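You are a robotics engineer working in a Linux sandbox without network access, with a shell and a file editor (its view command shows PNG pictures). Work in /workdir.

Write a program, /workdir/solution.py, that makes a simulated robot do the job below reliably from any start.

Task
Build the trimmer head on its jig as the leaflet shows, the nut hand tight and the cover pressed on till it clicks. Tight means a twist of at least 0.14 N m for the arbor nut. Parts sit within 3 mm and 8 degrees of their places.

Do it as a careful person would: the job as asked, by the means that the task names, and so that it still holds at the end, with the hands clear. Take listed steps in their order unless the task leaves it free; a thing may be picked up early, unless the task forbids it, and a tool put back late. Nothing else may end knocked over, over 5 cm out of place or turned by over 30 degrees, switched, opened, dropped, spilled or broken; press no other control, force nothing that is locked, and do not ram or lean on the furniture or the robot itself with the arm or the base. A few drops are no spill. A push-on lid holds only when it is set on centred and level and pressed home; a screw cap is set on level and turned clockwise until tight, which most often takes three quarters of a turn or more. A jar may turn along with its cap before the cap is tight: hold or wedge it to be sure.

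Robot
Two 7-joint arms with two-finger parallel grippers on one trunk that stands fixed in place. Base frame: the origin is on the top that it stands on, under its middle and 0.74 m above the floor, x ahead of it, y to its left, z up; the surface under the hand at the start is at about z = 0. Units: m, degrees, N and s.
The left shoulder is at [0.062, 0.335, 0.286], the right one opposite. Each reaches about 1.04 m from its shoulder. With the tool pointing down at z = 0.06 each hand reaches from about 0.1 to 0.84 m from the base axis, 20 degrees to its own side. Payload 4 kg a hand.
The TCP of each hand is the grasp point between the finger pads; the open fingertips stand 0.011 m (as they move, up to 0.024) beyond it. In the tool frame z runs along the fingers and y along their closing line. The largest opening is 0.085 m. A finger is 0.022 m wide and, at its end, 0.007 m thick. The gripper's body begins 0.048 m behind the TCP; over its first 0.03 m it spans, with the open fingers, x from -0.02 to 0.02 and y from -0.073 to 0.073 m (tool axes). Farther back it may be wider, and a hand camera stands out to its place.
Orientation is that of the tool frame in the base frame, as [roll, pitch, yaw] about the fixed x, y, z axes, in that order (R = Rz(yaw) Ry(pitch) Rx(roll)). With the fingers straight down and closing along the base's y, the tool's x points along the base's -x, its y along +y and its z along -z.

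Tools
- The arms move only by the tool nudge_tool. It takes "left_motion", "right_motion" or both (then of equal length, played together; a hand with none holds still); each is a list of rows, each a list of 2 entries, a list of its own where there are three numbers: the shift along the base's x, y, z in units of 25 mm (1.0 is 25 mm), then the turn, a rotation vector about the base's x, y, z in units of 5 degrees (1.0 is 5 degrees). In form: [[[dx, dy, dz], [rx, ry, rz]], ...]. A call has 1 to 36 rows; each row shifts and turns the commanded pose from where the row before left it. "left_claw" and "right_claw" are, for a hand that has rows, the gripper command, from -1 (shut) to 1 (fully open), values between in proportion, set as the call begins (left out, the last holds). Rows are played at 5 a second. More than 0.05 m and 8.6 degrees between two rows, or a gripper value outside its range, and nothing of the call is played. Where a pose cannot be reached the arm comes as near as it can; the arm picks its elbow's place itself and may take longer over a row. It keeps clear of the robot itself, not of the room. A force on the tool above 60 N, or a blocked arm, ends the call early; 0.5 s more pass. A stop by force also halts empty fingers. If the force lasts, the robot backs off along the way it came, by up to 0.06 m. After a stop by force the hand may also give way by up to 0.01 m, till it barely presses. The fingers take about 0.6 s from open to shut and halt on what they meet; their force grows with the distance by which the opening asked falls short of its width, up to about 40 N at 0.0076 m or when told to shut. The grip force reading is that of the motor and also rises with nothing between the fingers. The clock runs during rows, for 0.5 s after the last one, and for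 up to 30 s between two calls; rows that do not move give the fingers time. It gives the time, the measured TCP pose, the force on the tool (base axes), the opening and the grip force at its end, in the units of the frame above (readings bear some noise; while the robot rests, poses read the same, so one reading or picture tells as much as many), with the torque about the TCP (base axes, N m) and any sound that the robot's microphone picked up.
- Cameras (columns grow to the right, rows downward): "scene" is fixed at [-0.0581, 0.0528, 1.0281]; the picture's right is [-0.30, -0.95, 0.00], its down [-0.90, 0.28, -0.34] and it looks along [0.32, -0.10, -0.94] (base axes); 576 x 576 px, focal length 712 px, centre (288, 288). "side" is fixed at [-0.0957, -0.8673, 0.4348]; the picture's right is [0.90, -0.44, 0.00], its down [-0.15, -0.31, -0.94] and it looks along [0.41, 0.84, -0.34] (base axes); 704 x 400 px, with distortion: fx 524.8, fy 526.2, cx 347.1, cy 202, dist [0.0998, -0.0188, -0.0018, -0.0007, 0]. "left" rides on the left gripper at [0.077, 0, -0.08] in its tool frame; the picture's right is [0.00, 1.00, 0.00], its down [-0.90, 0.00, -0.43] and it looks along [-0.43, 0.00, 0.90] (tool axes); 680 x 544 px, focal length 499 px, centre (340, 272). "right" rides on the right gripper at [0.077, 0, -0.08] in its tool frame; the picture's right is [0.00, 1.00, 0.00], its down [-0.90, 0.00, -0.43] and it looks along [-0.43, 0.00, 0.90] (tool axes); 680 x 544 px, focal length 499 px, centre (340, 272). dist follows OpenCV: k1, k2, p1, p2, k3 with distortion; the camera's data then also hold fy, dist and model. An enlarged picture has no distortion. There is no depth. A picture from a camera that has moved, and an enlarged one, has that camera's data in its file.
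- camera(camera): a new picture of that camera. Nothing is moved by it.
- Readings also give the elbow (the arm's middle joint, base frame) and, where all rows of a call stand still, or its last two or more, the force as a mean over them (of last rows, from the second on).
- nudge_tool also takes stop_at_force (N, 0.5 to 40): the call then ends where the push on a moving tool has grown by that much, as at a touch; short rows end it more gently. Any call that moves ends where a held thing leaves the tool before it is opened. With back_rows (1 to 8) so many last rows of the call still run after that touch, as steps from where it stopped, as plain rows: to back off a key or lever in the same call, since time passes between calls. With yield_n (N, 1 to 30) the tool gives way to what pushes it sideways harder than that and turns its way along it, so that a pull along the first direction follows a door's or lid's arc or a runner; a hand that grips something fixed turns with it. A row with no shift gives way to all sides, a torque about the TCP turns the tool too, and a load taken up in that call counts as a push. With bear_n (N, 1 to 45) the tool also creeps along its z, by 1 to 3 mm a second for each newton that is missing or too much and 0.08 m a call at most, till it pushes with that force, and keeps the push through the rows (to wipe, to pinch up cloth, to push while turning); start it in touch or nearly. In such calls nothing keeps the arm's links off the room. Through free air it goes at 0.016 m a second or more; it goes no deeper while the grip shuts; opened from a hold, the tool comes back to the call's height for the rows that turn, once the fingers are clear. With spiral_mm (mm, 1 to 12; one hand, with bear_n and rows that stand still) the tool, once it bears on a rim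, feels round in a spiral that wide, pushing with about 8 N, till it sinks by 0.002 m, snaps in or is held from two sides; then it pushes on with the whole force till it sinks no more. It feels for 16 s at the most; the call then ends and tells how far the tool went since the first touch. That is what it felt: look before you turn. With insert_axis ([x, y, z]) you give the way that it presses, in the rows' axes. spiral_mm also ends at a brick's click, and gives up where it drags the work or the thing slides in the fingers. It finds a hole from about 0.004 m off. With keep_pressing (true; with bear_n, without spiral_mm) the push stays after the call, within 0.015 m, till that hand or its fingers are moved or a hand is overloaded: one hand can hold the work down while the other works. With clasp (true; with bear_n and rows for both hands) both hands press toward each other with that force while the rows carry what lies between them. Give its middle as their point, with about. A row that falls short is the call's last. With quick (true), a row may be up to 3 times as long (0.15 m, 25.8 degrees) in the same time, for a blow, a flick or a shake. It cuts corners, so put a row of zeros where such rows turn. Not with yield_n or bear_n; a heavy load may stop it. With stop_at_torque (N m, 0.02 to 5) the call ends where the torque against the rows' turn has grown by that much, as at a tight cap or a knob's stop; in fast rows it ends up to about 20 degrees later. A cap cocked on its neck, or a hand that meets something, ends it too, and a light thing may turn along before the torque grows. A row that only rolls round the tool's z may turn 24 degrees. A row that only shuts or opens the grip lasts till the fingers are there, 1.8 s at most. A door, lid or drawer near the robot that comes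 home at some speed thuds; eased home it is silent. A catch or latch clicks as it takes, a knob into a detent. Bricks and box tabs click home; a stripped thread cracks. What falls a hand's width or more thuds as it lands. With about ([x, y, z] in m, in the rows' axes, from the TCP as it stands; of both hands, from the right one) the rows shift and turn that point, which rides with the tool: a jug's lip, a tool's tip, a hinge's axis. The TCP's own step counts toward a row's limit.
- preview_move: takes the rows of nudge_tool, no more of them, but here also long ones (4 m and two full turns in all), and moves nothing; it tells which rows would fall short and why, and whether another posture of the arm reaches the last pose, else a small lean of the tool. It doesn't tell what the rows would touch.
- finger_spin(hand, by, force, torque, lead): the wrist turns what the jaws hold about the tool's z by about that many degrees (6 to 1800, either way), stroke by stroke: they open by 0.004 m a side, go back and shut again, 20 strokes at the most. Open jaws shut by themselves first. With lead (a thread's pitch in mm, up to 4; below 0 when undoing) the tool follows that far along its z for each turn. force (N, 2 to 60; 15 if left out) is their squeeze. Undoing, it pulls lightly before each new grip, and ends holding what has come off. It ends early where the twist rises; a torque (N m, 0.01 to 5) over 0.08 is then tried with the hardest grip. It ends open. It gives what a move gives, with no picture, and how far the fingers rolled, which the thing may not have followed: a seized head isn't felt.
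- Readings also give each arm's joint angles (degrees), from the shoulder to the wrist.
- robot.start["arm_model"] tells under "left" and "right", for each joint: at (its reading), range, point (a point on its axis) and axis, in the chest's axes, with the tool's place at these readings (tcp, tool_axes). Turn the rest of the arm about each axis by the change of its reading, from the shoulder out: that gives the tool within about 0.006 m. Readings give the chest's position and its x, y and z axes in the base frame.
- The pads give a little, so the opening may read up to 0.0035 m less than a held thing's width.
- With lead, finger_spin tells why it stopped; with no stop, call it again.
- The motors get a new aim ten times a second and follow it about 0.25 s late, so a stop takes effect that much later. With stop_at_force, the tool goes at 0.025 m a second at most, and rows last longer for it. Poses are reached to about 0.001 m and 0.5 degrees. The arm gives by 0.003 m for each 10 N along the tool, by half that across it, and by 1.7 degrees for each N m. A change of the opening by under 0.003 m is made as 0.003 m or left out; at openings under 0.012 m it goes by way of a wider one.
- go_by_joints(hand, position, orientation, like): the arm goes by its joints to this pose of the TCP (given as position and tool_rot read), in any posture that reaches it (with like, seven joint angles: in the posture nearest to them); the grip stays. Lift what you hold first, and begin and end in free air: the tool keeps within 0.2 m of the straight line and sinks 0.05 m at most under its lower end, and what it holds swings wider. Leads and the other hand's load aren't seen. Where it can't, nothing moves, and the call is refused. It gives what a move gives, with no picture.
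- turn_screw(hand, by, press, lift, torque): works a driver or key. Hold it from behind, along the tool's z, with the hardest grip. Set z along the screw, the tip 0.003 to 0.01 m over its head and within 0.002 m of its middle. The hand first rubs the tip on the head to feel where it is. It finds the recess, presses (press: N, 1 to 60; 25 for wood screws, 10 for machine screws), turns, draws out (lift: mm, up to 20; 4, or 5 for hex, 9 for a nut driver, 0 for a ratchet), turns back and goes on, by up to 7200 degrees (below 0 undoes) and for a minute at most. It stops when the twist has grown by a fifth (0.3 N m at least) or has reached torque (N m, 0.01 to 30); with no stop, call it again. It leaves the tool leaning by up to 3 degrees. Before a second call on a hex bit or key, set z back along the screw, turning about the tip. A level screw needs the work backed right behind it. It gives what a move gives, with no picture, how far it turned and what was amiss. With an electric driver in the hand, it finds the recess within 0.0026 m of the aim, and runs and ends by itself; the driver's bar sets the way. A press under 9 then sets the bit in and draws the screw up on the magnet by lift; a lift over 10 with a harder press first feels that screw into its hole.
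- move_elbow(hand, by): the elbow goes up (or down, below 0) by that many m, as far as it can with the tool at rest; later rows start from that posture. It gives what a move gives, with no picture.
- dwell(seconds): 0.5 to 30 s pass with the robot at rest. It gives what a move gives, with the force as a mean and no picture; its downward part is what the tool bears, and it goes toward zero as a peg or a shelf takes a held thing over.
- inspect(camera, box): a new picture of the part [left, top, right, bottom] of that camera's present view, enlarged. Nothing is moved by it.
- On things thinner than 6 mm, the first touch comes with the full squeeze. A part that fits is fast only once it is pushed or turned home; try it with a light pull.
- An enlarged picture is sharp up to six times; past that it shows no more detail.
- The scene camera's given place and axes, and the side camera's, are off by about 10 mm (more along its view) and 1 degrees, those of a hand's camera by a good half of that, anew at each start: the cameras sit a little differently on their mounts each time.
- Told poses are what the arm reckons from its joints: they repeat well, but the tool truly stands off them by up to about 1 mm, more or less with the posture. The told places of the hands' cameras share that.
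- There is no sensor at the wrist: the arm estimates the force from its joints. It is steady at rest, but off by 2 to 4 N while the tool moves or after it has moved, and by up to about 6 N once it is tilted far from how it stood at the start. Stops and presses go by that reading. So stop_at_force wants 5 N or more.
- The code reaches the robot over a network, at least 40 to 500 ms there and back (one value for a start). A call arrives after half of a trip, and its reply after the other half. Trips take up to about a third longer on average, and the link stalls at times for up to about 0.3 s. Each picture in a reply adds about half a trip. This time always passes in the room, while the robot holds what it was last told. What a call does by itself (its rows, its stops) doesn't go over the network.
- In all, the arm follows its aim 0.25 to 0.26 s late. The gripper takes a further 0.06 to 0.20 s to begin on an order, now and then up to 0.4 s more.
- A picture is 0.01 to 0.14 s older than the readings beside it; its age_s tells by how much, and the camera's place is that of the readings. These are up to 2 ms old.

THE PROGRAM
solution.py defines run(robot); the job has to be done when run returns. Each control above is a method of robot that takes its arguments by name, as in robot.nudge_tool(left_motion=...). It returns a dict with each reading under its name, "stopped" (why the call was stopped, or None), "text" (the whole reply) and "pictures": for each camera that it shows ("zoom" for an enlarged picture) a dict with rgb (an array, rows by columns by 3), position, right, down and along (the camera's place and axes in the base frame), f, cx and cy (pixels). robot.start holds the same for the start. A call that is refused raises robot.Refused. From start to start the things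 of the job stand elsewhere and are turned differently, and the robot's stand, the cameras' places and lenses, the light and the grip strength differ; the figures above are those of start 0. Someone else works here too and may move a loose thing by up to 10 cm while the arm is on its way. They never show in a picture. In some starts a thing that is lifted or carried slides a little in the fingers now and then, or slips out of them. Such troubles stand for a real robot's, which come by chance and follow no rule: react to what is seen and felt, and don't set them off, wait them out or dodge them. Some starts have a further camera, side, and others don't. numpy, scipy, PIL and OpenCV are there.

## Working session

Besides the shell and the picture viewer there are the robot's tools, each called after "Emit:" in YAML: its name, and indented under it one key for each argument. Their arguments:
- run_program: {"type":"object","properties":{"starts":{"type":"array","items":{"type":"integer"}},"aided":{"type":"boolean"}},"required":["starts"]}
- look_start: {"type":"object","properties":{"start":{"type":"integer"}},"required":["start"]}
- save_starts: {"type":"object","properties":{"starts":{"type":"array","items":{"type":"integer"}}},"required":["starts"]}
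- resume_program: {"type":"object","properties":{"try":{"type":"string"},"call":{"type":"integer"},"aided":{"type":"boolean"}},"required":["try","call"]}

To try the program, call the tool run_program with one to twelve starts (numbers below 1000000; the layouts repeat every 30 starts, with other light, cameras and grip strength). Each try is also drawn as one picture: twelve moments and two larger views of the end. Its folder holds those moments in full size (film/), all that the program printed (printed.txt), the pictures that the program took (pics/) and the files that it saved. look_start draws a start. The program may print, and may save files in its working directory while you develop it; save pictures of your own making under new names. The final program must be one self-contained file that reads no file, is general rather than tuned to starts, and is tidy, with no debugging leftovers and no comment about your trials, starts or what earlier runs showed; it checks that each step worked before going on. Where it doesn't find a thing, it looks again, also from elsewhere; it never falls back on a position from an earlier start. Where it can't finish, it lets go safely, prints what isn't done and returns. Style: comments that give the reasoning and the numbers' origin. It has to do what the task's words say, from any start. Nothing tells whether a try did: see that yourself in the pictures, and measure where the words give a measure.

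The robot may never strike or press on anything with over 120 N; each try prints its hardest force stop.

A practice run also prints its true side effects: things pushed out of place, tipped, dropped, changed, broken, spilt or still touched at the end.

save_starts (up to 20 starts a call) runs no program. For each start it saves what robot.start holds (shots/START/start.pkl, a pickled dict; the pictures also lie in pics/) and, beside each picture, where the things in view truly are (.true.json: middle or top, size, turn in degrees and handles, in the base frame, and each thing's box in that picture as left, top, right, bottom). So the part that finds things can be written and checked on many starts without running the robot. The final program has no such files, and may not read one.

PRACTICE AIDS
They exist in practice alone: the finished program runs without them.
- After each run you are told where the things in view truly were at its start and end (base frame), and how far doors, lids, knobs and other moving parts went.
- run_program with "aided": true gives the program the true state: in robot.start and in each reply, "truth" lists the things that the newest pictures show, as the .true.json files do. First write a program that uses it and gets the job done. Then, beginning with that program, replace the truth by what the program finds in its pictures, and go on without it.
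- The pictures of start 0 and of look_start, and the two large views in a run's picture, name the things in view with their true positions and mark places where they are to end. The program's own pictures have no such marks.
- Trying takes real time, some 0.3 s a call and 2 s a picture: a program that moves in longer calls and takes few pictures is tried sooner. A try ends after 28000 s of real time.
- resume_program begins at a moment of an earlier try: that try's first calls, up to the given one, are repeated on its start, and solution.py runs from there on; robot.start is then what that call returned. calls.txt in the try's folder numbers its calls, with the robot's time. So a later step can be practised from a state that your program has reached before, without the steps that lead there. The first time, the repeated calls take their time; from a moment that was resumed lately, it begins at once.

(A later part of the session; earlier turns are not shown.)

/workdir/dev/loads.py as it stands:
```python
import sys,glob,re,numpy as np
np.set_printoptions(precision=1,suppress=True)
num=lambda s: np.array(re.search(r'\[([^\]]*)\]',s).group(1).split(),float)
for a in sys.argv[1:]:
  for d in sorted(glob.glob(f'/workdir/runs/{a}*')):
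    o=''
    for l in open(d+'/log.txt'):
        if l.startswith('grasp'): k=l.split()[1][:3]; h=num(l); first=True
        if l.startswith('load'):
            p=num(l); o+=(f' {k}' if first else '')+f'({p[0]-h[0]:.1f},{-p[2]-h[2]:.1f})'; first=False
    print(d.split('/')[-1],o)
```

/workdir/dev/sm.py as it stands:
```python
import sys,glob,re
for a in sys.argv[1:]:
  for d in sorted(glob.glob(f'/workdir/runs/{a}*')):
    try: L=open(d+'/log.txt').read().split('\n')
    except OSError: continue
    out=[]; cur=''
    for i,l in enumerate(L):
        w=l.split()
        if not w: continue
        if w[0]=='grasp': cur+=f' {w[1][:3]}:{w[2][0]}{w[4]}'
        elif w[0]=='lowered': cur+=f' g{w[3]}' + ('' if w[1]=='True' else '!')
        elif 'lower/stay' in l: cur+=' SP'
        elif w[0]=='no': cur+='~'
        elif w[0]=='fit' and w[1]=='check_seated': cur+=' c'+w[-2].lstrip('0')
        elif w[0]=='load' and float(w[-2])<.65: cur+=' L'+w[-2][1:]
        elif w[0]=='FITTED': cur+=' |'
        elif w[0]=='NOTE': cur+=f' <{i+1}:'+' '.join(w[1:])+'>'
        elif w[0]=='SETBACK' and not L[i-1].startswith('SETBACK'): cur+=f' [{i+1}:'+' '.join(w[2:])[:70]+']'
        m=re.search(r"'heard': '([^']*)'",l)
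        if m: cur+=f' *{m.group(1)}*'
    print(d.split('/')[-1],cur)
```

Emit:
run_program:
  starts: [0,6,7,8,10,11,12,13]

```text
start 0: the program ran to its end; ended at 503 s after 284 calls; force stops 0; side effects: none; picture: runs/025_start0/film.png
truly, at the start (base frame, m): head housing middle [0.246, 0.149, 0.018], turned 158.0 degrees; line eyelet middle [0.215, -0.301, 0.008], turned 174.0 degrees; line eyelet middle [0.383, 0.088, 0.008], turned 132.0 degrees; head spring middle [0.143, 0.293, 0.012], turned -135.0 degrees; wound spool middle [0.376, -0.212, 0.018], turned 178.0 degrees; bump knob middle [0.018, -0.218, 0.014], turned 175.0 degrees; arbor nut middle [0.217, -0.06, 0.008], turned -58.0 degrees; head cover middle [0.334, -0.405, 0.01], turned -83.0 degrees; leaflet middle [0.606, -0.108, 0.133], turned -91.0 degrees
truly, at the end (base frame, m): head housing middle [0.305, -0.1, 0.063], turned -90.0 degrees; line eyelet middle [0.304, -0.147, 0.073], turned 90.0 degrees; line eyelet middle [0.305, -0.052, 0.073], turned 89.0 degrees; head spring middle [0.305, -0.1, 0.061], turned -132.0 degrees; wound spool middle [0.305, -0.1, 0.071], turned 179.0 degrees; bump knob middle [0.305, -0.1, 0.091], turned -109.0 degrees; arbor nut middle [0.305, -0.1, 0.061], turned -77.0 degrees; head cover middle [0.305, -0.1, 0.086], turned -82.0 degrees; leaflet middle [0.606, -0.108, 0.133], turned -91.0 degrees
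The trimmer head is built.

start 6: the program ran to its end; ended at 525 s after 239 calls; force stops 0; side effects: none; picture: runs/025_start6/film.png
truly, at the start (base frame, m): head housing middle [0.29, 0.117, 0.018], turned 158.0 degrees; line eyelet middle [0.278, -0.32, 0.008], turned -157.0 degrees; line eyelet middle [0.265, -0.017, 0.008], turned 125.0 degrees; head spring middle [0.213, -0.085, 0.012], turned -179.0 degrees; wound spool middle [0.228, -0.23, 0.018], turned -90.0 degrees; bump knob middle [0.298, -0.389, 0.014], turned 145.0 degrees; arbor nut middle [0.432, -0.128, 0.008], turned -157.0 degrees; head cover middle [0.483, -0.328, 0.01], turned -144.0 degrees; leaflet middle [0.668, -0.001, 0.133], turned -89.0 degrees
truly, at the end (base frame, m): head housing middle [0.355, -0.05, 0.063], turned 90.0 degrees; line eyelet middle [0.355, -0.098, 0.073], turned -90.0 degrees; line eyelet middle [0.355, -0.002, 0.073], turned -90.0 degrees; head spring middle [0.355, -0.05, 0.061], turned 179.0 degrees; wound spool middle [0.355, -0.05, 0.071], turned -89.0 degrees; bump knob middle [0.355, -0.049, 0.091], turned 145.0 degrees; arbor nut middle [0.355, -0.05, 0.061], turned -153.0 degrees; head cover middle [0.355, -0.05, 0.086], turned -144.0 degrees
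The trimmer head is built.

start 7: the program ran to its end; ended at 519 s after 309 calls; force stops 0; side effects: none; picture: runs/025_start7/film.png
truly, at the start (base frame, m): head housing middle [0.349, 0.227, 0.018], turned -32.0 degrees; line eyelet middle [0.441, -0.135, 0.008], turned 91.0 degrees; line eyelet middle [0.098, -0.058, 0.008], turned 135.0 degrees; head spring middle [0.149, 0.24, 0.012], turned -145.0 degrees; wound spool middle [0.167, -0.236, 0.018], turned 59.0 degrees; bump knob middle [0.247, 0.055, 0.014], turned -107.0 degrees; arbor nut middle [0.112, -0.003, 0.008], turned 47.0 degrees; head cover middle [0.427, -0.332, 0.01], turned -114.0 degrees; leaflet middle [0.617, 0.117, 0.133], turned -83.0 degrees
truly, at the end (base frame, m): head housing middle [0.355, 0.0, 0.063], turned -90.0 degrees; line eyelet middle [0.37, -0.06, 0.018], turned 92.0 degrees; line eyelet middle [0.356, -0.048, 0.073], turned 90.0 degrees; head spring middle [0.149, 0.24, 0.012], turned -145.0 degrees; wound spool middle [0.167, -0.236, 0.018], turned 59.0 degrees; bump knob middle [0.247, 0.055, 0.014], turned -107.0 degrees; arbor nut middle [0.355, 0.0, 0.061], turned 28.0 degrees; head cover middle [0.427, -0.332, 0.01], turned -114.0 degrees
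Trying again: the right arm didn't get there: stopped in row 7 (right hand): the held thing left the tool; the commanded pose is now the measured one.
Trying again: the eyelet is nowhere to be seen.
Trying again: the eyelet is nowhere to be seen.
Trying again: the eyelet is nowhere to be seen.
Stopped, as the left arm didn't get there: out of reach. Not fitted: eyelet, spring, spool, knob, cover.

start 8: the program ran to its end; ended at 521 s after 265 calls; force stops 0; side effects: none; picture: runs/025_start8/film.png
truly, at the start (base frame, m): head housing middle [0.315, 0.227, 0.018], turned 104.0 degrees; line eyelet middle [0.237, 0.122, 0.008], turned 100.0 degrees; line eyelet middle [0.357, -0.176, 0.008], turned 94.0 degrees; head spring middle [0.054, 0.217, 0.012], turned 142.0 degrees; wound spool middle [0.225, -0.116, 0.018], turned 161.0 degrees; bump knob middle [0.233, -0.237, 0.014], turned -114.0 degrees; arbor nut middle [0.179, 0.246, 0.008], turned 33.0 degrees; head cover middle [0.406, -0.261, 0.01], turned 1.0 degrees; leaflet middle [0.548, 0.106, 0.133], turned -93.0 degrees
truly, at the end (base frame, m): head housing middle [0.255, 0.05, 0.063], turned 90.0 degrees; line eyelet middle [0.254, 0.098, 0.073], turned 90.0 degrees; line eyelet middle [0.255, 0.002, 0.073], turned 91.0 degrees; head spring middle [0.255, 0.05, 0.061], turned 82.0 degrees; wound spool middle [0.255, 0.05, 0.071], turned 156.0 degrees; bump knob middle [0.293, -0.097, 0.014], turned 152.0 degrees; arbor nut middle [0.255, 0.05, 0.061], turned 27.0 degrees; head cover middle [0.406, -0.261, 0.01], turned 1.0 degrees; leaflet middle [0.548, 0.106, 0.133], turned -93.0 degrees
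Trying again: the left arm didn't get there: stopped in row 13 (left hand): the held thing left the tool; the commanded pose is now the measured one.
Trying again: the knob is nowhere to be seen.
Trying again: the knob is nowhere to be seen.
Trying again: the knob is nowhere to be seen.
Stopped, as the knob couldn't be fitted. Not fitted: knob, cover.

start 10: the program ran to its end; ended at 69 s after 56 calls; force stops 0; side effects: head housing is still touched; picture: runs/025_start10/film.png
truly, at the start (base frame, m): head housing middle [0.888, 0.041, 0.018], turned -106.0 degrees; line eyelet middle [0.474, 0.223, 0.008], turned -19.0 degrees; line eyelet middle [0.519, 0.13, 0.008], turned 176.0 degrees; head spring middle [0.775, 0.18, 0.012], turned -76.0 degrees; wound spool middle [0.651, 0.093, 0.018], turned -27.0 degrees; bump knob middle [0.421, 0.003, 0.014], turned -50.0 degrees; arbor nut middle [0.66, -0.124, 0.008], turned 26.0 degrees; head cover middle [0.32, 0.233, 0.01], turned -101.0 degrees; leaflet middle [0.719, -0.287, 0.133], turned 169.0 degrees
truly, at the end (base frame, m): head housing middle [0.873, 0.065, 0.066], turned -97.0 degrees; line eyelet middle [0.474, 0.223, 0.008], turned -19.0 degrees; line eyelet middle [0.519, 0.13, 0.008], turned 176.0 degrees; head spring middle [0.775, 0.18, 0.012], turned -76.0 degrees; wound spool middle [0.651, 0.093, 0.018], turned -27.0 degrees; bump knob middle [0.421, 0.003, 0.014], turned -50.0 degrees; arbor nut middle [0.66, -0.124, 0.008], turned 26.0 degrees; head cover middle [0.32, 0.233, 0.01], turned -101.0 degrees; leaflet middle [0.719, -0.287, 0.133], turned 169.0 degrees
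Trying again: the housing can't be made out between the fingers.
Stopped, as the housing can't be made out between the fingers. Not fitted: housing, nut, eyelet, eyelet, spring, spool, knob, cover.

start 11: the program ran to its end; ended at 516 s after 300 calls; force stops 0; side effects: none; picture: runs/025_start11/film.png
truly, at the start (base frame, m): head housing middle [0.346, 0.364, 0.018], turned -154.0 degrees; line eyelet middle [0.315, 0.003, 0.008], turned 123.0 degrees; line eyelet middle [0.3, -0.157, 0.008], turned -141.0 degrees; head spring middle [0.311, 0.214, 0.012], turned -96.0 degrees; wound spool middle [0.177, 0.032, 0.018], turned -5.0 degrees; bump knob middle [0.131, -0.165, 0.014], turned -151.0 degrees; arbor nut middle [0.126, 0.143, 0.008], turned 112.0 degrees; head cover middle [0.485, -0.17, 0.01], turned -176.0 degrees; leaflet middle [0.592, 0.213, 0.133], turned -86.0 degrees
truly, at the end (base frame, m): head housing middle [0.305, 0.1, 0.063], turned 90.0 degrees; line eyelet middle [0.305, 0.147, 0.073], turned 90.0 degrees; line eyelet middle [0.306, 0.052, 0.073], turned -90.0 degrees; head spring middle [0.305, 0.1, 0.061], turned -96.0 degrees; wound spool middle [0.305, 0.1, 0.071], turned -5.0 degrees; bump knob middle [0.084, -0.065, 0.023], turned -47.0 degrees; arbor nut middle [0.305, 0.1, 0.061], turned 93.0 degrees; head cover middle [0.485, -0.17, 0.01], turned -176.0 degrees
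Trying again: the right arm didn't get there: stopped in row 7 (right hand): the held thing left the tool; the commanded pose is now the measured one.
Trying again: the left arm didn't get there: stopped in row 8 (left hand): the held thing left the tool; the commanded pose is now the measured one.
Trying again: the knob is nowhere to be seen.
Trying again: the knob is nowhere to be seen.
Trying again: the knob is nowhere to be seen.
Stopped, as the knob couldn't be fitted. Not fitted: knob, cover.

start 12: the program ran to its end; ended at 796 s after 1500 calls; force stops 0; side effects: none; picture: runs/025_start12/film.png
truly, at the start (base frame, m): head housing middle [0.296, 0.287, 0.018], turned 114.0 degrees; line eyelet middle [0.124, -0.088, 0.008], turned 95.0 degrees; line eyelet middle [0.387, 0.052, 0.008], turned -15.0 degrees; head spring middle [0.152, 0.332, 0.012], turned -122.0 degrees; wound spool middle [0.135, 0.117, 0.018], turned 120.0 degrees; bump knob middle [0.308, -0.021, 0.014], turned -106.0 degrees; arbor nut middle [0.37, -0.009, 0.008], turned 113.0 degrees; head cover middle [0.293, -0.217, 0.01], turned -76.0 degrees; leaflet middle [0.588, 0.064, 0.133], turned -102.0 degrees
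truly, at the end (base frame, m): head housing middle [0.305, 0.1, 0.063], turned 90.0 degrees; line eyelet middle [0.304, 0.052, 0.073], turned 90.0 degrees; line eyelet middle [0.305, 0.148, 0.073], turned 90.0 degrees; head spring middle [0.182, 0.321, 0.012], turned -120.0 degrees; wound spool middle [0.135, 0.117, 0.018], turned 120.0 degrees; bump knob middle [0.308, -0.021, 0.014], turned -106.0 degrees; arbor nut middle [0.305, 0.1, 0.061], turned 117.0 degrees; head cover middle [0.293, -0.217, 0.01], turned -76.0 degrees; leaflet middle [0.588, 0.064, 0.133], turned -102.0 degrees
Trying again: no hand can get at the nut.
Trying again: the spring can't be gripped the way it goes in.
Trying again: the spring can't be gripped the way it goes in.
Trying again: the spring can't be gripped the way it goes in.
Trying again: the spring can't be gripped the way it goes in.
Stopped, as the spring couldn't be fitted. Not fitted: spring, spool, knob, cover.

start 13: the program ran to its end; ended at 538 s after 287 calls; force stops 0; side effects: none; picture: runs/025_start13/film.png
truly, at the start (base frame, m): head housing middle [0.334, 0.296, 0.018], turned 118.0 degrees; line eyelet middle [0.43, -0.283, 0.008], turned 69.0 degrees; line eyelet middle [0.267, -0.21, 0.008], turned 98.0 degrees; head spring middle [0.171, 0.202, 0.012], turned -1.0 degrees; wound spool middle [0.107, -0.059, 0.018], turned -101.0 degrees; bump knob middle [0.253, -0.111, 0.014], turned -114.0 degrees; arbor nut middle [0.295, -0.289, 0.008], turned -157.0 degrees; head cover middle [0.423, -0.395, 0.01], turned 14.0 degrees; leaflet middle [0.584, 0.063, 0.133], turned -91.0 degrees
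truly, at the end (base frame, m): head housing middle [0.355, 0.0, 0.063], turned 90.0 degrees; line eyelet middle [0.355, 0.048, 0.073], turned -90.0 degrees; line eyelet middle [0.355, -0.048, 0.073], turned 90.0 degrees; head spring middle [0.355, 0.0, 0.061], turned -1.0 degrees; wound spool middle [0.355, 0.0, 0.071], turned -104.0 degrees; bump knob middle [0.355, 0.0, 0.091], turned -114.0 degrees; arbor nut middle [0.355, 0.0, 0.061], turned -152.0 degrees; head cover middle [0.355, 0.0, 0.086], turned 19.0 degrees; leaflet middle [0.584, 0.063, 0.133], turned -91.0 degrees
Trying again: the right arm didn't get there: stopped in row 13 (right hand): the held thing left the tool; the commanded pose is now the measured one.
Trying again: the spring is no longer under the hand.
The trimmer head is built.
```

```bash
cd /workdir && python3 dev/sm.py 025 | sed 's/the \(left\|right\) arm didn.t get there: stopped in row//g' | cut -c1-330; for s in 7 8 11 13; do echo == $s; grep -n -B3 "^\..*held thing left" runs/025_start$s/log.txt | sed "s/; the commanded pose is now the measured one//" | cut -c1-190; done; python3 dev/loads.py 025 | cut -c1-420
```

```text
025_start0  hou:r0 g-0.1 c.87 | nut:r28 g7.3 c.95 | eye:r0 g0.1 c.89 |~~~~~~~~~~~~~~~~ eye:l118 eye:l2 g-0.4 c.93 | spr:r106 spr:r1~~~~ g-0.5 c.95 | spo:l0 g-0.5 c.82 |~~~~~~~~ kno:l6 g8.1 c.88 | cov:r13 g0.7 *snap* c.82 |
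025_start10  hou:l119 [29:the housing can't be made out between the fingers]
025_start11  hou:l1 g-1.3 c.82 | nut:r0 [51: 7 (right hand): the hel] nut:r0 SP g5.9 c.96 | eye:l0 g-0.8 c.95 | eye:l100 eye:l1 g-1.3 c.95 | spr:r0 g0.3 c.95 | spo:r0 g-0.4 c.81 | kno:l0 [194: 8 (left hand): the held ] [209:the knob is nowhere to be seen] [224:the knob is nowhere to be seen] [239:the knob is nowhere to be seen]
025_start12  hou:r1 g-0.2 c.76 | [41:no hand can get at the nut] nut:l0 g7.1 c1.00 | eye:l1 g0.3 c.95 | eye:l113 eye:l1 g0.4 c.92 | spr:r107~~~~~~~~~~~~~~~~~~~~~~~~~~~~~~~~~~~~~~~~~~~~~~~~~~~~~~~~~~~~~~~~~~~~~ spr:r111~~~~~~~~~~~~~~~~~~~~~~~~~~~~~~~~~~~~~~~~~~~~~~~~~~~~~~~~~~~~~~~~~~~~ spr:r111~~~~~~~~~~~~~~~~~~~~~~~~~~~~~~~~~~~
025_start13  hou:r1 g-0.4 c.90 | nut:l3 g6.5 c.94 | eye:r0 [75: 13 (right hand): the he] eye:l1 SP g-0.4 c.93 | eye:l124 eye:l100 eye:l122 eye:l1 g0.0 c.98 | spr:r0 [153:the spring is no longer under the hand] spr:r0 spr:r0 g1.2 c.90 | spo:l0 g-0.7 c.84 | kno:l0 g8.9 c.88 | cov:r0 g0.8 *snap* c.82 |
025_start6  hou:l0 g-0.4 c.82 | nut:l0 g6.7 c.99 | eye:l8 g0.1 c.94 | eye:l115 eye:l2 g0.3 c.99 | spr:l0 SP g-1.3 c.92 | spo:l0 g-0.1 c.89 | kno:r22 SP g4.1 c.89 | cov:r0 g1.0 *snap* c.82 |
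025_start7  hou:r0 g-0.7 c.78 | nut:l106 nut:l0 g7.1 c1.00 | eye:r0 [89: 7 (right hand): the hel] eye:l105 eye:l8 g0.1 c.84 | [147:the eyelet is nowhere to be seen]~~~~~~~~~~~~~~~~~~~~~~~~ [190:the eyelet is nowhere to be seen]~~~~~~~~~~~~~~~~~~~~~~~~ [233:the eyelet is nowhere to be seen]
025_start8  hou:r0 SP g-0.7 c.86 | nut:r0 nut:r117 nut:r1 g7.0 c.86 | eye:r0 g0.0 c.95 | eye:r132 eye:r1 g-0.0 c.95 | spr:r7 g-1.1 c.91 | spo:l0 g-0.1 c.87 | kno:l0 *thud* [188: 13 (left hand): the held] [199:the knob is nowhere to be seen] [210:the knob is nowhere to be seen] [221:the knob is nowhere to be seen]
== 7
85-. r 320.8 set_jaws/stay [ 441.6 -134.4 29.5] h1 t0 F [ 1. -1. 1.] w7.1
86-. r 322.6 add/move [ 441.3 -134.8 84.9] h1 t0 F [ 0. -0. -0.] w7.1
87-load [ 0.4 0. -29.4 0.3 -0.2 -0.2] 0.84 #18
88:. r 325.5 travel/move [354.9 -46.8 124.7] h0 t1 F [-0. -1. 1.] w0.0 {'stopped': 'stopped in row 7 (right hand): the held thing left the tool'}
== 8
184-. l 449.5 set_jaws/stay [ 232.5 -237.1 26.2] h-75 t0 F [-0. 2. 1.] w43.5
185-. l 451.5 add/move [ 232.9 -236.7 80.9] h-75 t0 F [ 2. 2. -1.] w43.5
186-load [ -0.2 0. -26.1 -2.6 -0.6 75.2] 0.75 #40
187:. l 455.1 travel/move [252.7 17.1 130.1] h-75 t3 F [-1. 1. 0.] w0.0 {'stopped': 'stopped in row 13 (left hand): the held thing left the tool', 'heard': 'thud'}
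== 11
47-. r 93.5 settle/move [126.2 142.9 45.2] h82 t0 F [ 2. 0. -0.] w35.5
48-. r 94.9 add/feel [125.7 142. 27.6] h82 t0 F [-0. -1. 1.] w35.5
49-. r 96.6 set_jaws/stay [125.7 142.1 27.6] h82 t0 F [-0. -1. 2.] w18.7
50:. r 98.6 add/move [125.6 142.2 82.8] h82 t0 F [ 0. 0. -2.] w0.0 {'stopped': 'stopped in row 7 (right hand): the held thing left the tool'}
--
190-. l 442.5 set_jaws/stay [ 130.3 -165.6 26.7] h-75 t0 F [1. 1. 0.] w43.9
191-. l 444.3 add/move [ 130.4 -165.8 81.8] h-75 t0 F [ 0. -1. -0.] w43.9
192-load [ -2.1 -0. -28.5 9.1 2.4 75.4] 0.79 #41
193:. l 446.8 travel/move [227.1 -17.3 82.1] h-99 t8 F [-0. -0. 0.] w0.0 {'stopped': 'stopped in row 8 (left hand): the held thing left the tool'}
== 13
71-. r 291.1 set_jaws/stay [ 430.3 -283.9 29.8] h-21 t0 F [ 2. -1. 2.] w7.0
72-. r 293.0 add/move [ 430.3 -284.4 84.5] h-21 t0 F [ 1. -2. -3.] w7.0
73-load [ 0. 0.2 -29.8 0.1 -0.2 -180. ] 0.80 #14
74:. r 296.4 travel/move [357.8 -58.1 125.8] h-0 t0 F [ 1. -2. 0.] w0.0 {'stopped': 'stopped in row 13 (right hand): the held thing left the tool'}
025_start0  hou(0.1,-0.2)(0.1,-0.1) nut(1.0,0.2)(1.1,0.1) eye(0.4,0.6)(0.4,0.7) eye(-0.5,-0.5)(-0.6,-0.2) eye(-0.5,0.5)(-0.6,0.7) spr(-0.1,0.2)(0.2,0.0) spr(0.5,0.3)(0.3,0.4) spo(0.4,0.6)(0.5,0.6) kno(-0.5,-0.5)(-0.4,-0.4) cov(-0.4,0.7)(-1.0,6.7)
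025_start10 
025_start11  hou(-0.8,-0.2)(-1.1,2.2) nut(-0.9,0.6)(-0.4,0.0) eye(0.3,-0.4)(0.4,-0.6) eye(-1.9,2.0)(-1.8,1.8) eye(0.1,0.2)(-0.1,0.5) spr(0.2,0.2)(0.2,0.1) spo(0.3,0.7)(0.4,0.6) kno(-2.1,1.6)
025_start12  hou(-0.1,-0.6)(-0.1,-0.5) nut(0.5,0.0)(0.3,-0.3) eye(-0.7,0.3)(-0.6,0.3) eye(-0.3,0.4)(-0.1,0.2) eye(-0.5,-0.2)(-0.5,-0.2) spr(1.2,0.0)(1.4,-0.1) spr(0.6,0.7)(0.7,0.5) spr(1.2,-0.5)(1.3,-0.6) spr(1.9,-0.1)(2.0,-0.2) spr(1.0,-0.2)(1.1,-0.4) spr(0.5,0.1)(0.6,-0.1) spr(1.3,-0.3)(1.4,-0.5) spr(0.8,0.0)(0.9,-0.2) spr(0.7,-0.2)(0.9,-0.4) spr(1.9,-0.6)(2.0,-0.7) spr(0.4,-1.1)(0.5,-1.3) spr(0.6,0.1)(0.8,-0.1) sp
025_start13  hou(0.1,0.4)(0.1,0.5) nut(0.7,0.2)(0.7,0.2) eye(0.0,0.5) eye(-0.2,0.9)(-0.2,0.9) eye(-0.9,0.3)(-0.9,0.4) eye(-0.8,1.4)(-0.4,1.0) spr(0.3,0.9)(0.2,1.0) spo(0.5,-0.1)(0.8,3.1) kno(-0.4,0.9)(-0.4,1.0) cov(-0.3,0.1)(-0.3,0.1)
025_start6  hou(0.2,0.6)(0.2,0.8) nut(1.1,0.2)(0.9,0.3) eye(0.6,0.6)(0.7,0.4) eye(0.3,0.5)(0.3,0.6) eye(0.0,-0.1)(0.0,-0.1) spr(0.0,0.6)(-0.1,0.6) spo(0.8,-0.1)(0.8,0.0) kno(0.2,0.1)(0.2,0.0) cov(0.9,0.3)(0.9,0.5)
025_start7  hou(0.1,-0.2)(0.3,-0.3) nut(0.0,0.1)(-0.1,0.3) nut(0.5,0.2)(0.7,-0.1) eye(0.4,0.1) eye(0.3,-0.2)(0.3,-0.3) eye(0.9,1.5)(1.1,1.3)
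025_start8  hou(-1.3,-0.4)(-1.2,-0.5) nut(-0.8,0.1)(-0.6,-0.5) eye(-0.4,-0.2)(-0.4,-0.1) eye(-0.1,0.3)(-0.3,0.2) eye(-0.3,0.5)(-0.3,0.6) spr(-1.0,-0.4)(-1.0,-0.5) spo(0.2,-1.3)(0.1,-1.0) kno(-0.2,-0.8)
```

```bash
cd /workdir && wc -l src/*.py && cat src/00_head.py src/10_geometry.py src/20_shapes.py
```

```text
   22 src/00_head.py
   77 src/10_geometry.py
  228 src/20_shapes.py
  192 src/30_vision.py
  163 src/35_parts.py
  226 src/40_find.py
  151 src/50_arm.py
  162 src/60_plan.py
  412 src/70_job.py
 1633 total
"""Build the trimmer head on its jig: housing, nut, two eyelets, spring, spool, knob, cover.

The scene camera finds the jig and the parts by colour and outline. Each hand camera is
then calibrated on the jig and measures each part three times: where it lies, how it sits
in the fingers, and how it sits in the head. Parts are lowered by touch, searched in where
they catch, and pressed home. A part that can't be gripped the way it is fitted (too far,
hemmed in, fallen over) is first stood upright on a free spot.
"""

import copy
import itertools
from dataclasses import dataclass
from functools import cached_property, partial
from typing import Callable

import cv2
import numpy as np
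from numpy.linalg import inv, norm
from scipy.optimize import least_squares
from scipy.spatial.transform import Rotation


# ---------------------------------------------------------------------------
# Geometry. Lengths are in mm and angles in degrees throughout; a pose is a
# 4 x 4 matrix.
# ---------------------------------------------------------------------------

def frame(origin=(0, 0, 0), axes=None):
    pose = np.eye(4)
    pose[:3, 3] = origin
    if axes is not None:
        pose[:3, :3] = axes
    return pose


def turn(vector):
    return Rotation.from_rotvec(vector, degrees=True).as_matrix()


def turn_between(a, b):
    """The rotation vector, in the outer axes, that turns pose a into pose b."""
    return Rotation.from_matrix(b[:3, :3] @ a[:3, :3].T).as_rotvec(degrees=True)


def upright(x, y, z=0.0, yaw=0.0):
    return frame((x, y, z), turn([0, 0, yaw]))


def apply(pose, points):
    return np.asarray(points, float) @ pose[:3, :3].T + pose[:3, 3]


def shifted(pose, by):
    return frame(pose[:3, 3] + by, pose[:3, :3])


def raised(pose, by):
    return shifted(pose, [0, 0, by])


def varied(pose, change, pivot=(0, 0, 0)):
    """The pose shifted by change[:3] and turned by change[3:] about its own point pivot."""
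    axes = turn(change[3:]) @ pose[:3, :3]
    return frame(apply(pose, pivot) + change[:3] - axes @ np.asarray(pivot, float), axes)


def yaw_of(pose):
    return np.degrees(np.arctan2(pose[1, 0], pose[0, 0]))


def tilt_of(pose):
    return np.degrees(np.arccos(np.clip(pose[2, 2], -1, 1)))


def bearing(vector):
    return np.degrees(np.arctan2(vector[1], vector[0]))


def toward(angle):
    return np.array([np.cos(np.radians(angle)), np.sin(np.radians(angle)), 0.0])


def wrap(angle, period=360.0):
    return (angle + period / 2) % period - period / 2


def beyond(value, low, high):
    return np.maximum(np.maximum(low - value, value - high), 0)


def unit(vectors):
    return vectors / np.maximum(norm(vectors, axis=-1, keepdims=True), 1e-9)


def apart(a, b):
    """Distance of two poses as seen from above."""
    return norm(a[:2, 3] - b[:2, 3])


# ---------------------------------------------------------------------------
# Shapes. The sizes are triangulated from hand camera pictures of the parts.
# Each frame has its origin in the middle of the foot and z up, and lies as
# the jig's frame once the part is fitted: the label at -x, the slots at +-y.
# ---------------------------------------------------------------------------

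SIDES = (1, -1)
SKIN = 0.1      # solids are this much thinner than their edges, so as not to hide them


def line(a, b, count):
    a, b = np.array(a, float), np.array(b, float)
    share = (np.arange(count)[:, None] + 0.5) / count
    return a + share * (b - a), np.tile(unit(b - a), (count, 1))


def arc(radius, z, count, start=0.0, end=360.0):
    angle = np.radians(start + (np.arange(count) + 0.5) / count * (end - start))
    cos, sin, zero = np.cos(angle), np.sin(angle), np.zeros(count)
    return (np.column_stack([radius * cos, radius * sin, zero + z]),
            np.column_stack([-sin, cos, zero]))


def loop(corners, count):
    return [line(a, b, count) for a, b in zip(corners, np.roll(corners, -1, 0))]


def rectangle(x0, x1, half_width, z):
    return [(x0, -half_width, z), (x1, -half_width, z), (x1, half_width, z), (x0, half_width, z)]


class Shape:
    """Edges to look for, and a solid(x, y, z, r) that tells which of them are hidden.

    contour(eye) adds the outlines of smooth surfaces, which depend on the viewpoint;
    slack is how closely (mm) the edges follow the real ones.
    """

    def __init__(self, radius, height, edges, solid, contour=None, slack=0.2):
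        self.radius, self.height, self.slack = radius, height, slack
        self.edges, self.solid, self.contour = edges, solid, contour
        self.middle = np.array([0, 0, height / 2])

    @cached_property
    def hull(self):
        outline = self.edges or self.contour(np.array([1000.0, 0, 0]))
        return np.vstack([points for points, _ in outline])

    def hides(self, points, eye):
        rays = unit(eye - points)
        size = np.hypot(self.radius, self.height / 2)
        first = np.maximum(np.sum((self.middle - points) * rays, axis=1) - size, 0.6)
        steps = first[:, None] + np.arange(0, 2 * size, np.clip(size / 40, 0.6, 1.5))
        x, y, z = (points.T[..., None] + rays.T[..., None] * steps).astype(np.float32)
        return self.solid(x, y, z, np.sqrt(x * x + y * y)).any(1)

    def edges_from(self, eye):
        edges = self.edges + (self.contour(eye) if self.contour else [])
        points, tangents = (np.vstack(column) for column in zip(*edges))
        shown = ~self.hides(points, eye)
        return points[shown], tangents[shown]


def between(value, low, high):
    return (value > low + SKIN) & (value < high - SKIN)


def turned_contour(profile):
    """Outline of a turned surface given by rows of radius, z and the normal's elevation."""
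    r, z, elevation = np.array(profile, float).T
    nr, nz = np.cos(np.radians(elevation)), np.sin(np.radians(elevation))

    def contour(eye):
        cos = (nr * r + nz * (z - eye[2])) / (nr * max(np.hypot(*eye[:2]), 1e-3))
        grazed = np.abs(cos) < 1
        edges = []
        for side in SIDES:
            angle = np.arctan2(eye[1], eye[0]) + side * np.arccos(np.clip(cos, -1, 1))
            points = np.column_stack([r * np.cos(angle), r * np.sin(angle), z])[grazed]
            normals = np.column_stack([nr * np.cos(angle), nr * np.sin(angle), nz])[grazed]
            spaced = np.unique(np.round(points / 2.5), axis=0, return_index=True)[1]
            edges.append((points[spaced], unit(np.cross(normals, eye - points))[spaced]))
        return edges
    return contour


def jig_shape():
    edges = loop(rectangle(-65, 65, 65, 10), 20) + loop(rectangle(-61.7, -44.5, 37.15, 10.4), 12)
    edges += [arc(16, 45, 60), arc(4, 67, 24), arc(19, 13, 24)]     # post, stud's tip, collar
    edges += [line((-4, side * y, z), (4, side * y, z), 6)
              for side in SIDES for y, z in ((6, 53), (7, 45))]     # the key's flats

    def solid(x, y, z, r):
        return ((r < 16 - SKIN) & between(z, 0, 45) | (r < 5) & between(z, 0, 66)
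                | (r < 9) & between(y, -7, 7) & between(z, 0, 50))
    return Shape(20, 67, edges, solid, turned_contour([(16, z, 0) for z in range(20, 42, 3)]))


def housing_shape():
    edges = [arc(13.9, 8, 30), arc(13.9, 4, 20)]                    # hub
    for radius, flat in ((51.8, 49.5), (48.15, 46.5)):              # the wall, outside and inside
        half = np.degrees(np.arcsin(flat / radius))
        end = np.sqrt(radius ** 2 - flat ** 2)
        edges += [arc(radius, 36, 40, middle - half, middle + half) for middle in (0, 180)]
        for side, y in itertools.product(SIDES, (flat, -flat)):     # flats and slots
            edges += [line((side * 7, y, 36), (side * end, y, 36), 3),
                      line((side * 7, y, 36), (side * 7, y, 20), 5),
                      line((0, y, 20), (side * 7, y, 20), 3)]
    edges += [line((a * 7, b * 46.5, 36), (a * 7, b * 49.5, 36), 4) for a in SIDES for b in SIDES]
    edges += [line((-5, side * 7.5, 8), (5, side * 7.5, 8), 6) for side in SIDES]
    for middle in (0, 180):                                         # keyed hole and foot
        edges += [arc(10, 8, 8, middle - 45, middle + 45),
                  arc(51.8, 0, 16, middle - 70, middle + 70)]

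    def solid(x, y, z, r):
        wall = ((r > 48.15 + SKIN) | (abs(y) > 46.5 + SKIN)) & ((abs(x) > 7.1) | (z < 19.9))
        return ((r < 51.8 - SKIN) & between(y, -49.5, 49.5) & between(z, 0, 36)
                & (wall | (r < 13.9 - SKIN) & (z < 8 - SKIN) | (z < 4 - SKIN)))
    return Shape(52, 36, edges, solid)


def nut_shape():
    corners = np.array([9.5 / np.cos(np.pi / 6) * toward(a) for a in range(0, 360, 60)])
    top = corners + [0, 0, 16]
    edges = loop(top, 8) + loop(corners, 5) + [arc(5.5, 16, 30), arc(5.5, 0, 16)]
    edges += [line(a, b, 6) for a, b in zip(corners, top)]

    def solid(x, y, z, r):
        across = np.maximum(abs(y), abs(y) / 2 + abs(x) * np.cos(np.pi / 6))
        return (across < 9.5 - SKIN / 2) & (r > 5.5 + SKIN) & between(z, 0, 16)
    return Shape(11, 16, edges, solid)


def eyelet_shape():
    """Two flanges of 18 x 16 x 1.55 on a core 13.3 wide; the rims are slightly rounded."""
    edges = []
    for a in SIDES:
        for z in (0.15, 15.85):
            edges += [line((-9, a * y, z), (9, a * y, z), 10) for y in (2, 3.55)]
            edges += [line((a * 6.65, -2, z), (a * 6.65, 2, z), 5)]
            edges += [line((a * 9, b * 2.2, z), (a * 9, b * 3.35, z), 3) for b in SIDES]
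        edges += [line((a * 9, b * y, 0), (a * 9, b * y, 16), 9) for b in SIDES for y in (2, 3.55)]
        points, tangents = arc(2.6, a * 3.55, 12)
        edges.append((points[:, [0, 2, 1]] + [0, 0, 8], tangents[:, [0, 2, 1]]))

    def solid(x, y, z, _):
        return (between(x, -9, 9) & (abs(y) < 3.52) & between(z, 0.15, 15.85)
                & (between(x, -6.65, 6.65) | (abs(y) > 2.03)))
    return Shape(9.7, 16, edges, solid)


def spring_shape():
    """The two closed end turns of the 2.6 mm wire; the turns between are a maze of glints."""
    wire, tangents = (np.vstack(column) for column in zip(arc(15.7, 2, 60), arc(15.7, 22, 60)))

    def contour(eye):
        aside = 1.3 * unit(np.cross(tangents, eye - wire))
        return [(wire + side * aside, tangents) for side in SIDES]

    def solid(x, y, z, r):
        return np.hypot(r - 15.7, beyond(z, 2, 22)) < 1.3 - SKIN
    return Shape(17, 24, [], solid, contour, slack=0.4)


def spool_shape():
    edges = [arc(41.1, 22.7, 90), arc(41.1, 19.3, 40), arc(41.1, 0.4, 40),  # flanges
             arc(12, 22.7, 16), arc(12, 33.9, 24)]                          # boss

    def solid(x, y, z, r):
        return (r < 41.1 - SKIN) & between(z, 0.4, 22.7) | (r < 12 - SKIN) & between(z, 1, 33.9)
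    return Shape(41.2, 35, edges, solid, slack=0.35)


def knob_shape():
    corner, centre = 5.9, 19.8      # the crown's rounding and the height of its centre
    profile = [(21.8 - corner + corner * np.cos(np.radians(a)),
                centre + corner * np.sin(np.radians(a)), a) for a in np.arange(0, 75, 0.1)]
    profile += [(21.8, z, 0) for z in range(5, 19, 3)]

    def solid(x, y, z, r):
        crown = np.hypot(np.maximum(r - 21.8 + corner, 0), np.maximum(z - centre, 0))
        return (r < 27 - SKIN) & between(z, 0.2, 2.9) | (crown < corner - 0.3) & (z > 1)
    return Shape(27, 28, [arc(27, 2.9, 60), arc(27, 0.2, 40), arc(21.8, 2.9, 30)], solid,
                 turned_contour(profile), slack=0.35)


def cover_shape():
    edges = [arc(55.6, 7.8, 90), arc(55.6, 0.4, 50),                        # skirt
             arc(25.8, 19.2, 50), arc(23, 19.2, 50), arc(23, 6, 30)]        # collar

    def solid(x, y, z, r):
        return (between(r, 23, 55.6) & between(z, 6, 7.8) | between(r, 52, 55.6)
                & between(z, 0.4, 7) | between(r, 23, 25.8) & between(z, 6, 19.2))
    return Shape(55.6, 19.2, edges, solid, slack=0.35)


LEAFLET_SLOPE = 60.0


def on_leaflet(across, up):
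    """A point of the leaflet, an A3 board that leans back from its lower edge along +x."""
    cos, sin, _ = toward(LEAFLET_SLOPE)
    return up * cos, across, 4 + up * sin


LEAFLET_CORNERS = [on_leaflet(-210, 0), on_leaflet(210, 0),
                   on_leaflet(210, 300), on_leaflet(-210, 300)]
LEAFLET = Shape(1, 0, loop(LEAFLET_CORNERS, 50), lambda x, y, z, r: r < 0, slack=2.5)
JIG = jig_shape()


def finger_tip(opening):
    """How far the fingertips stand beyond the TCP. They swing on 57 mm links, which
    gives the stated 11 mm when open and 24 mm when shut."""
    return np.sqrt(57.15 ** 2 - (opening / 2 - 5.5) ** 2) - 32.8


def fingers_shape(opening):
    """The fingers in the tool's frame, as something that hides edges."""
    tip = finger_tip(opening)

    def solid(x, y, z, _):
        out, back = abs(y) - opening / 2, tip - z
        pads = (abs(x) < 11.7) & (back > -0.7) & (out > -0.2) & (out < 8.5 + back / 3)
        return pads | (abs(x) < 19) & (back > 43) & (out > 2)
    return Shape(opening / 2 + 70, 0, [], solid)
```

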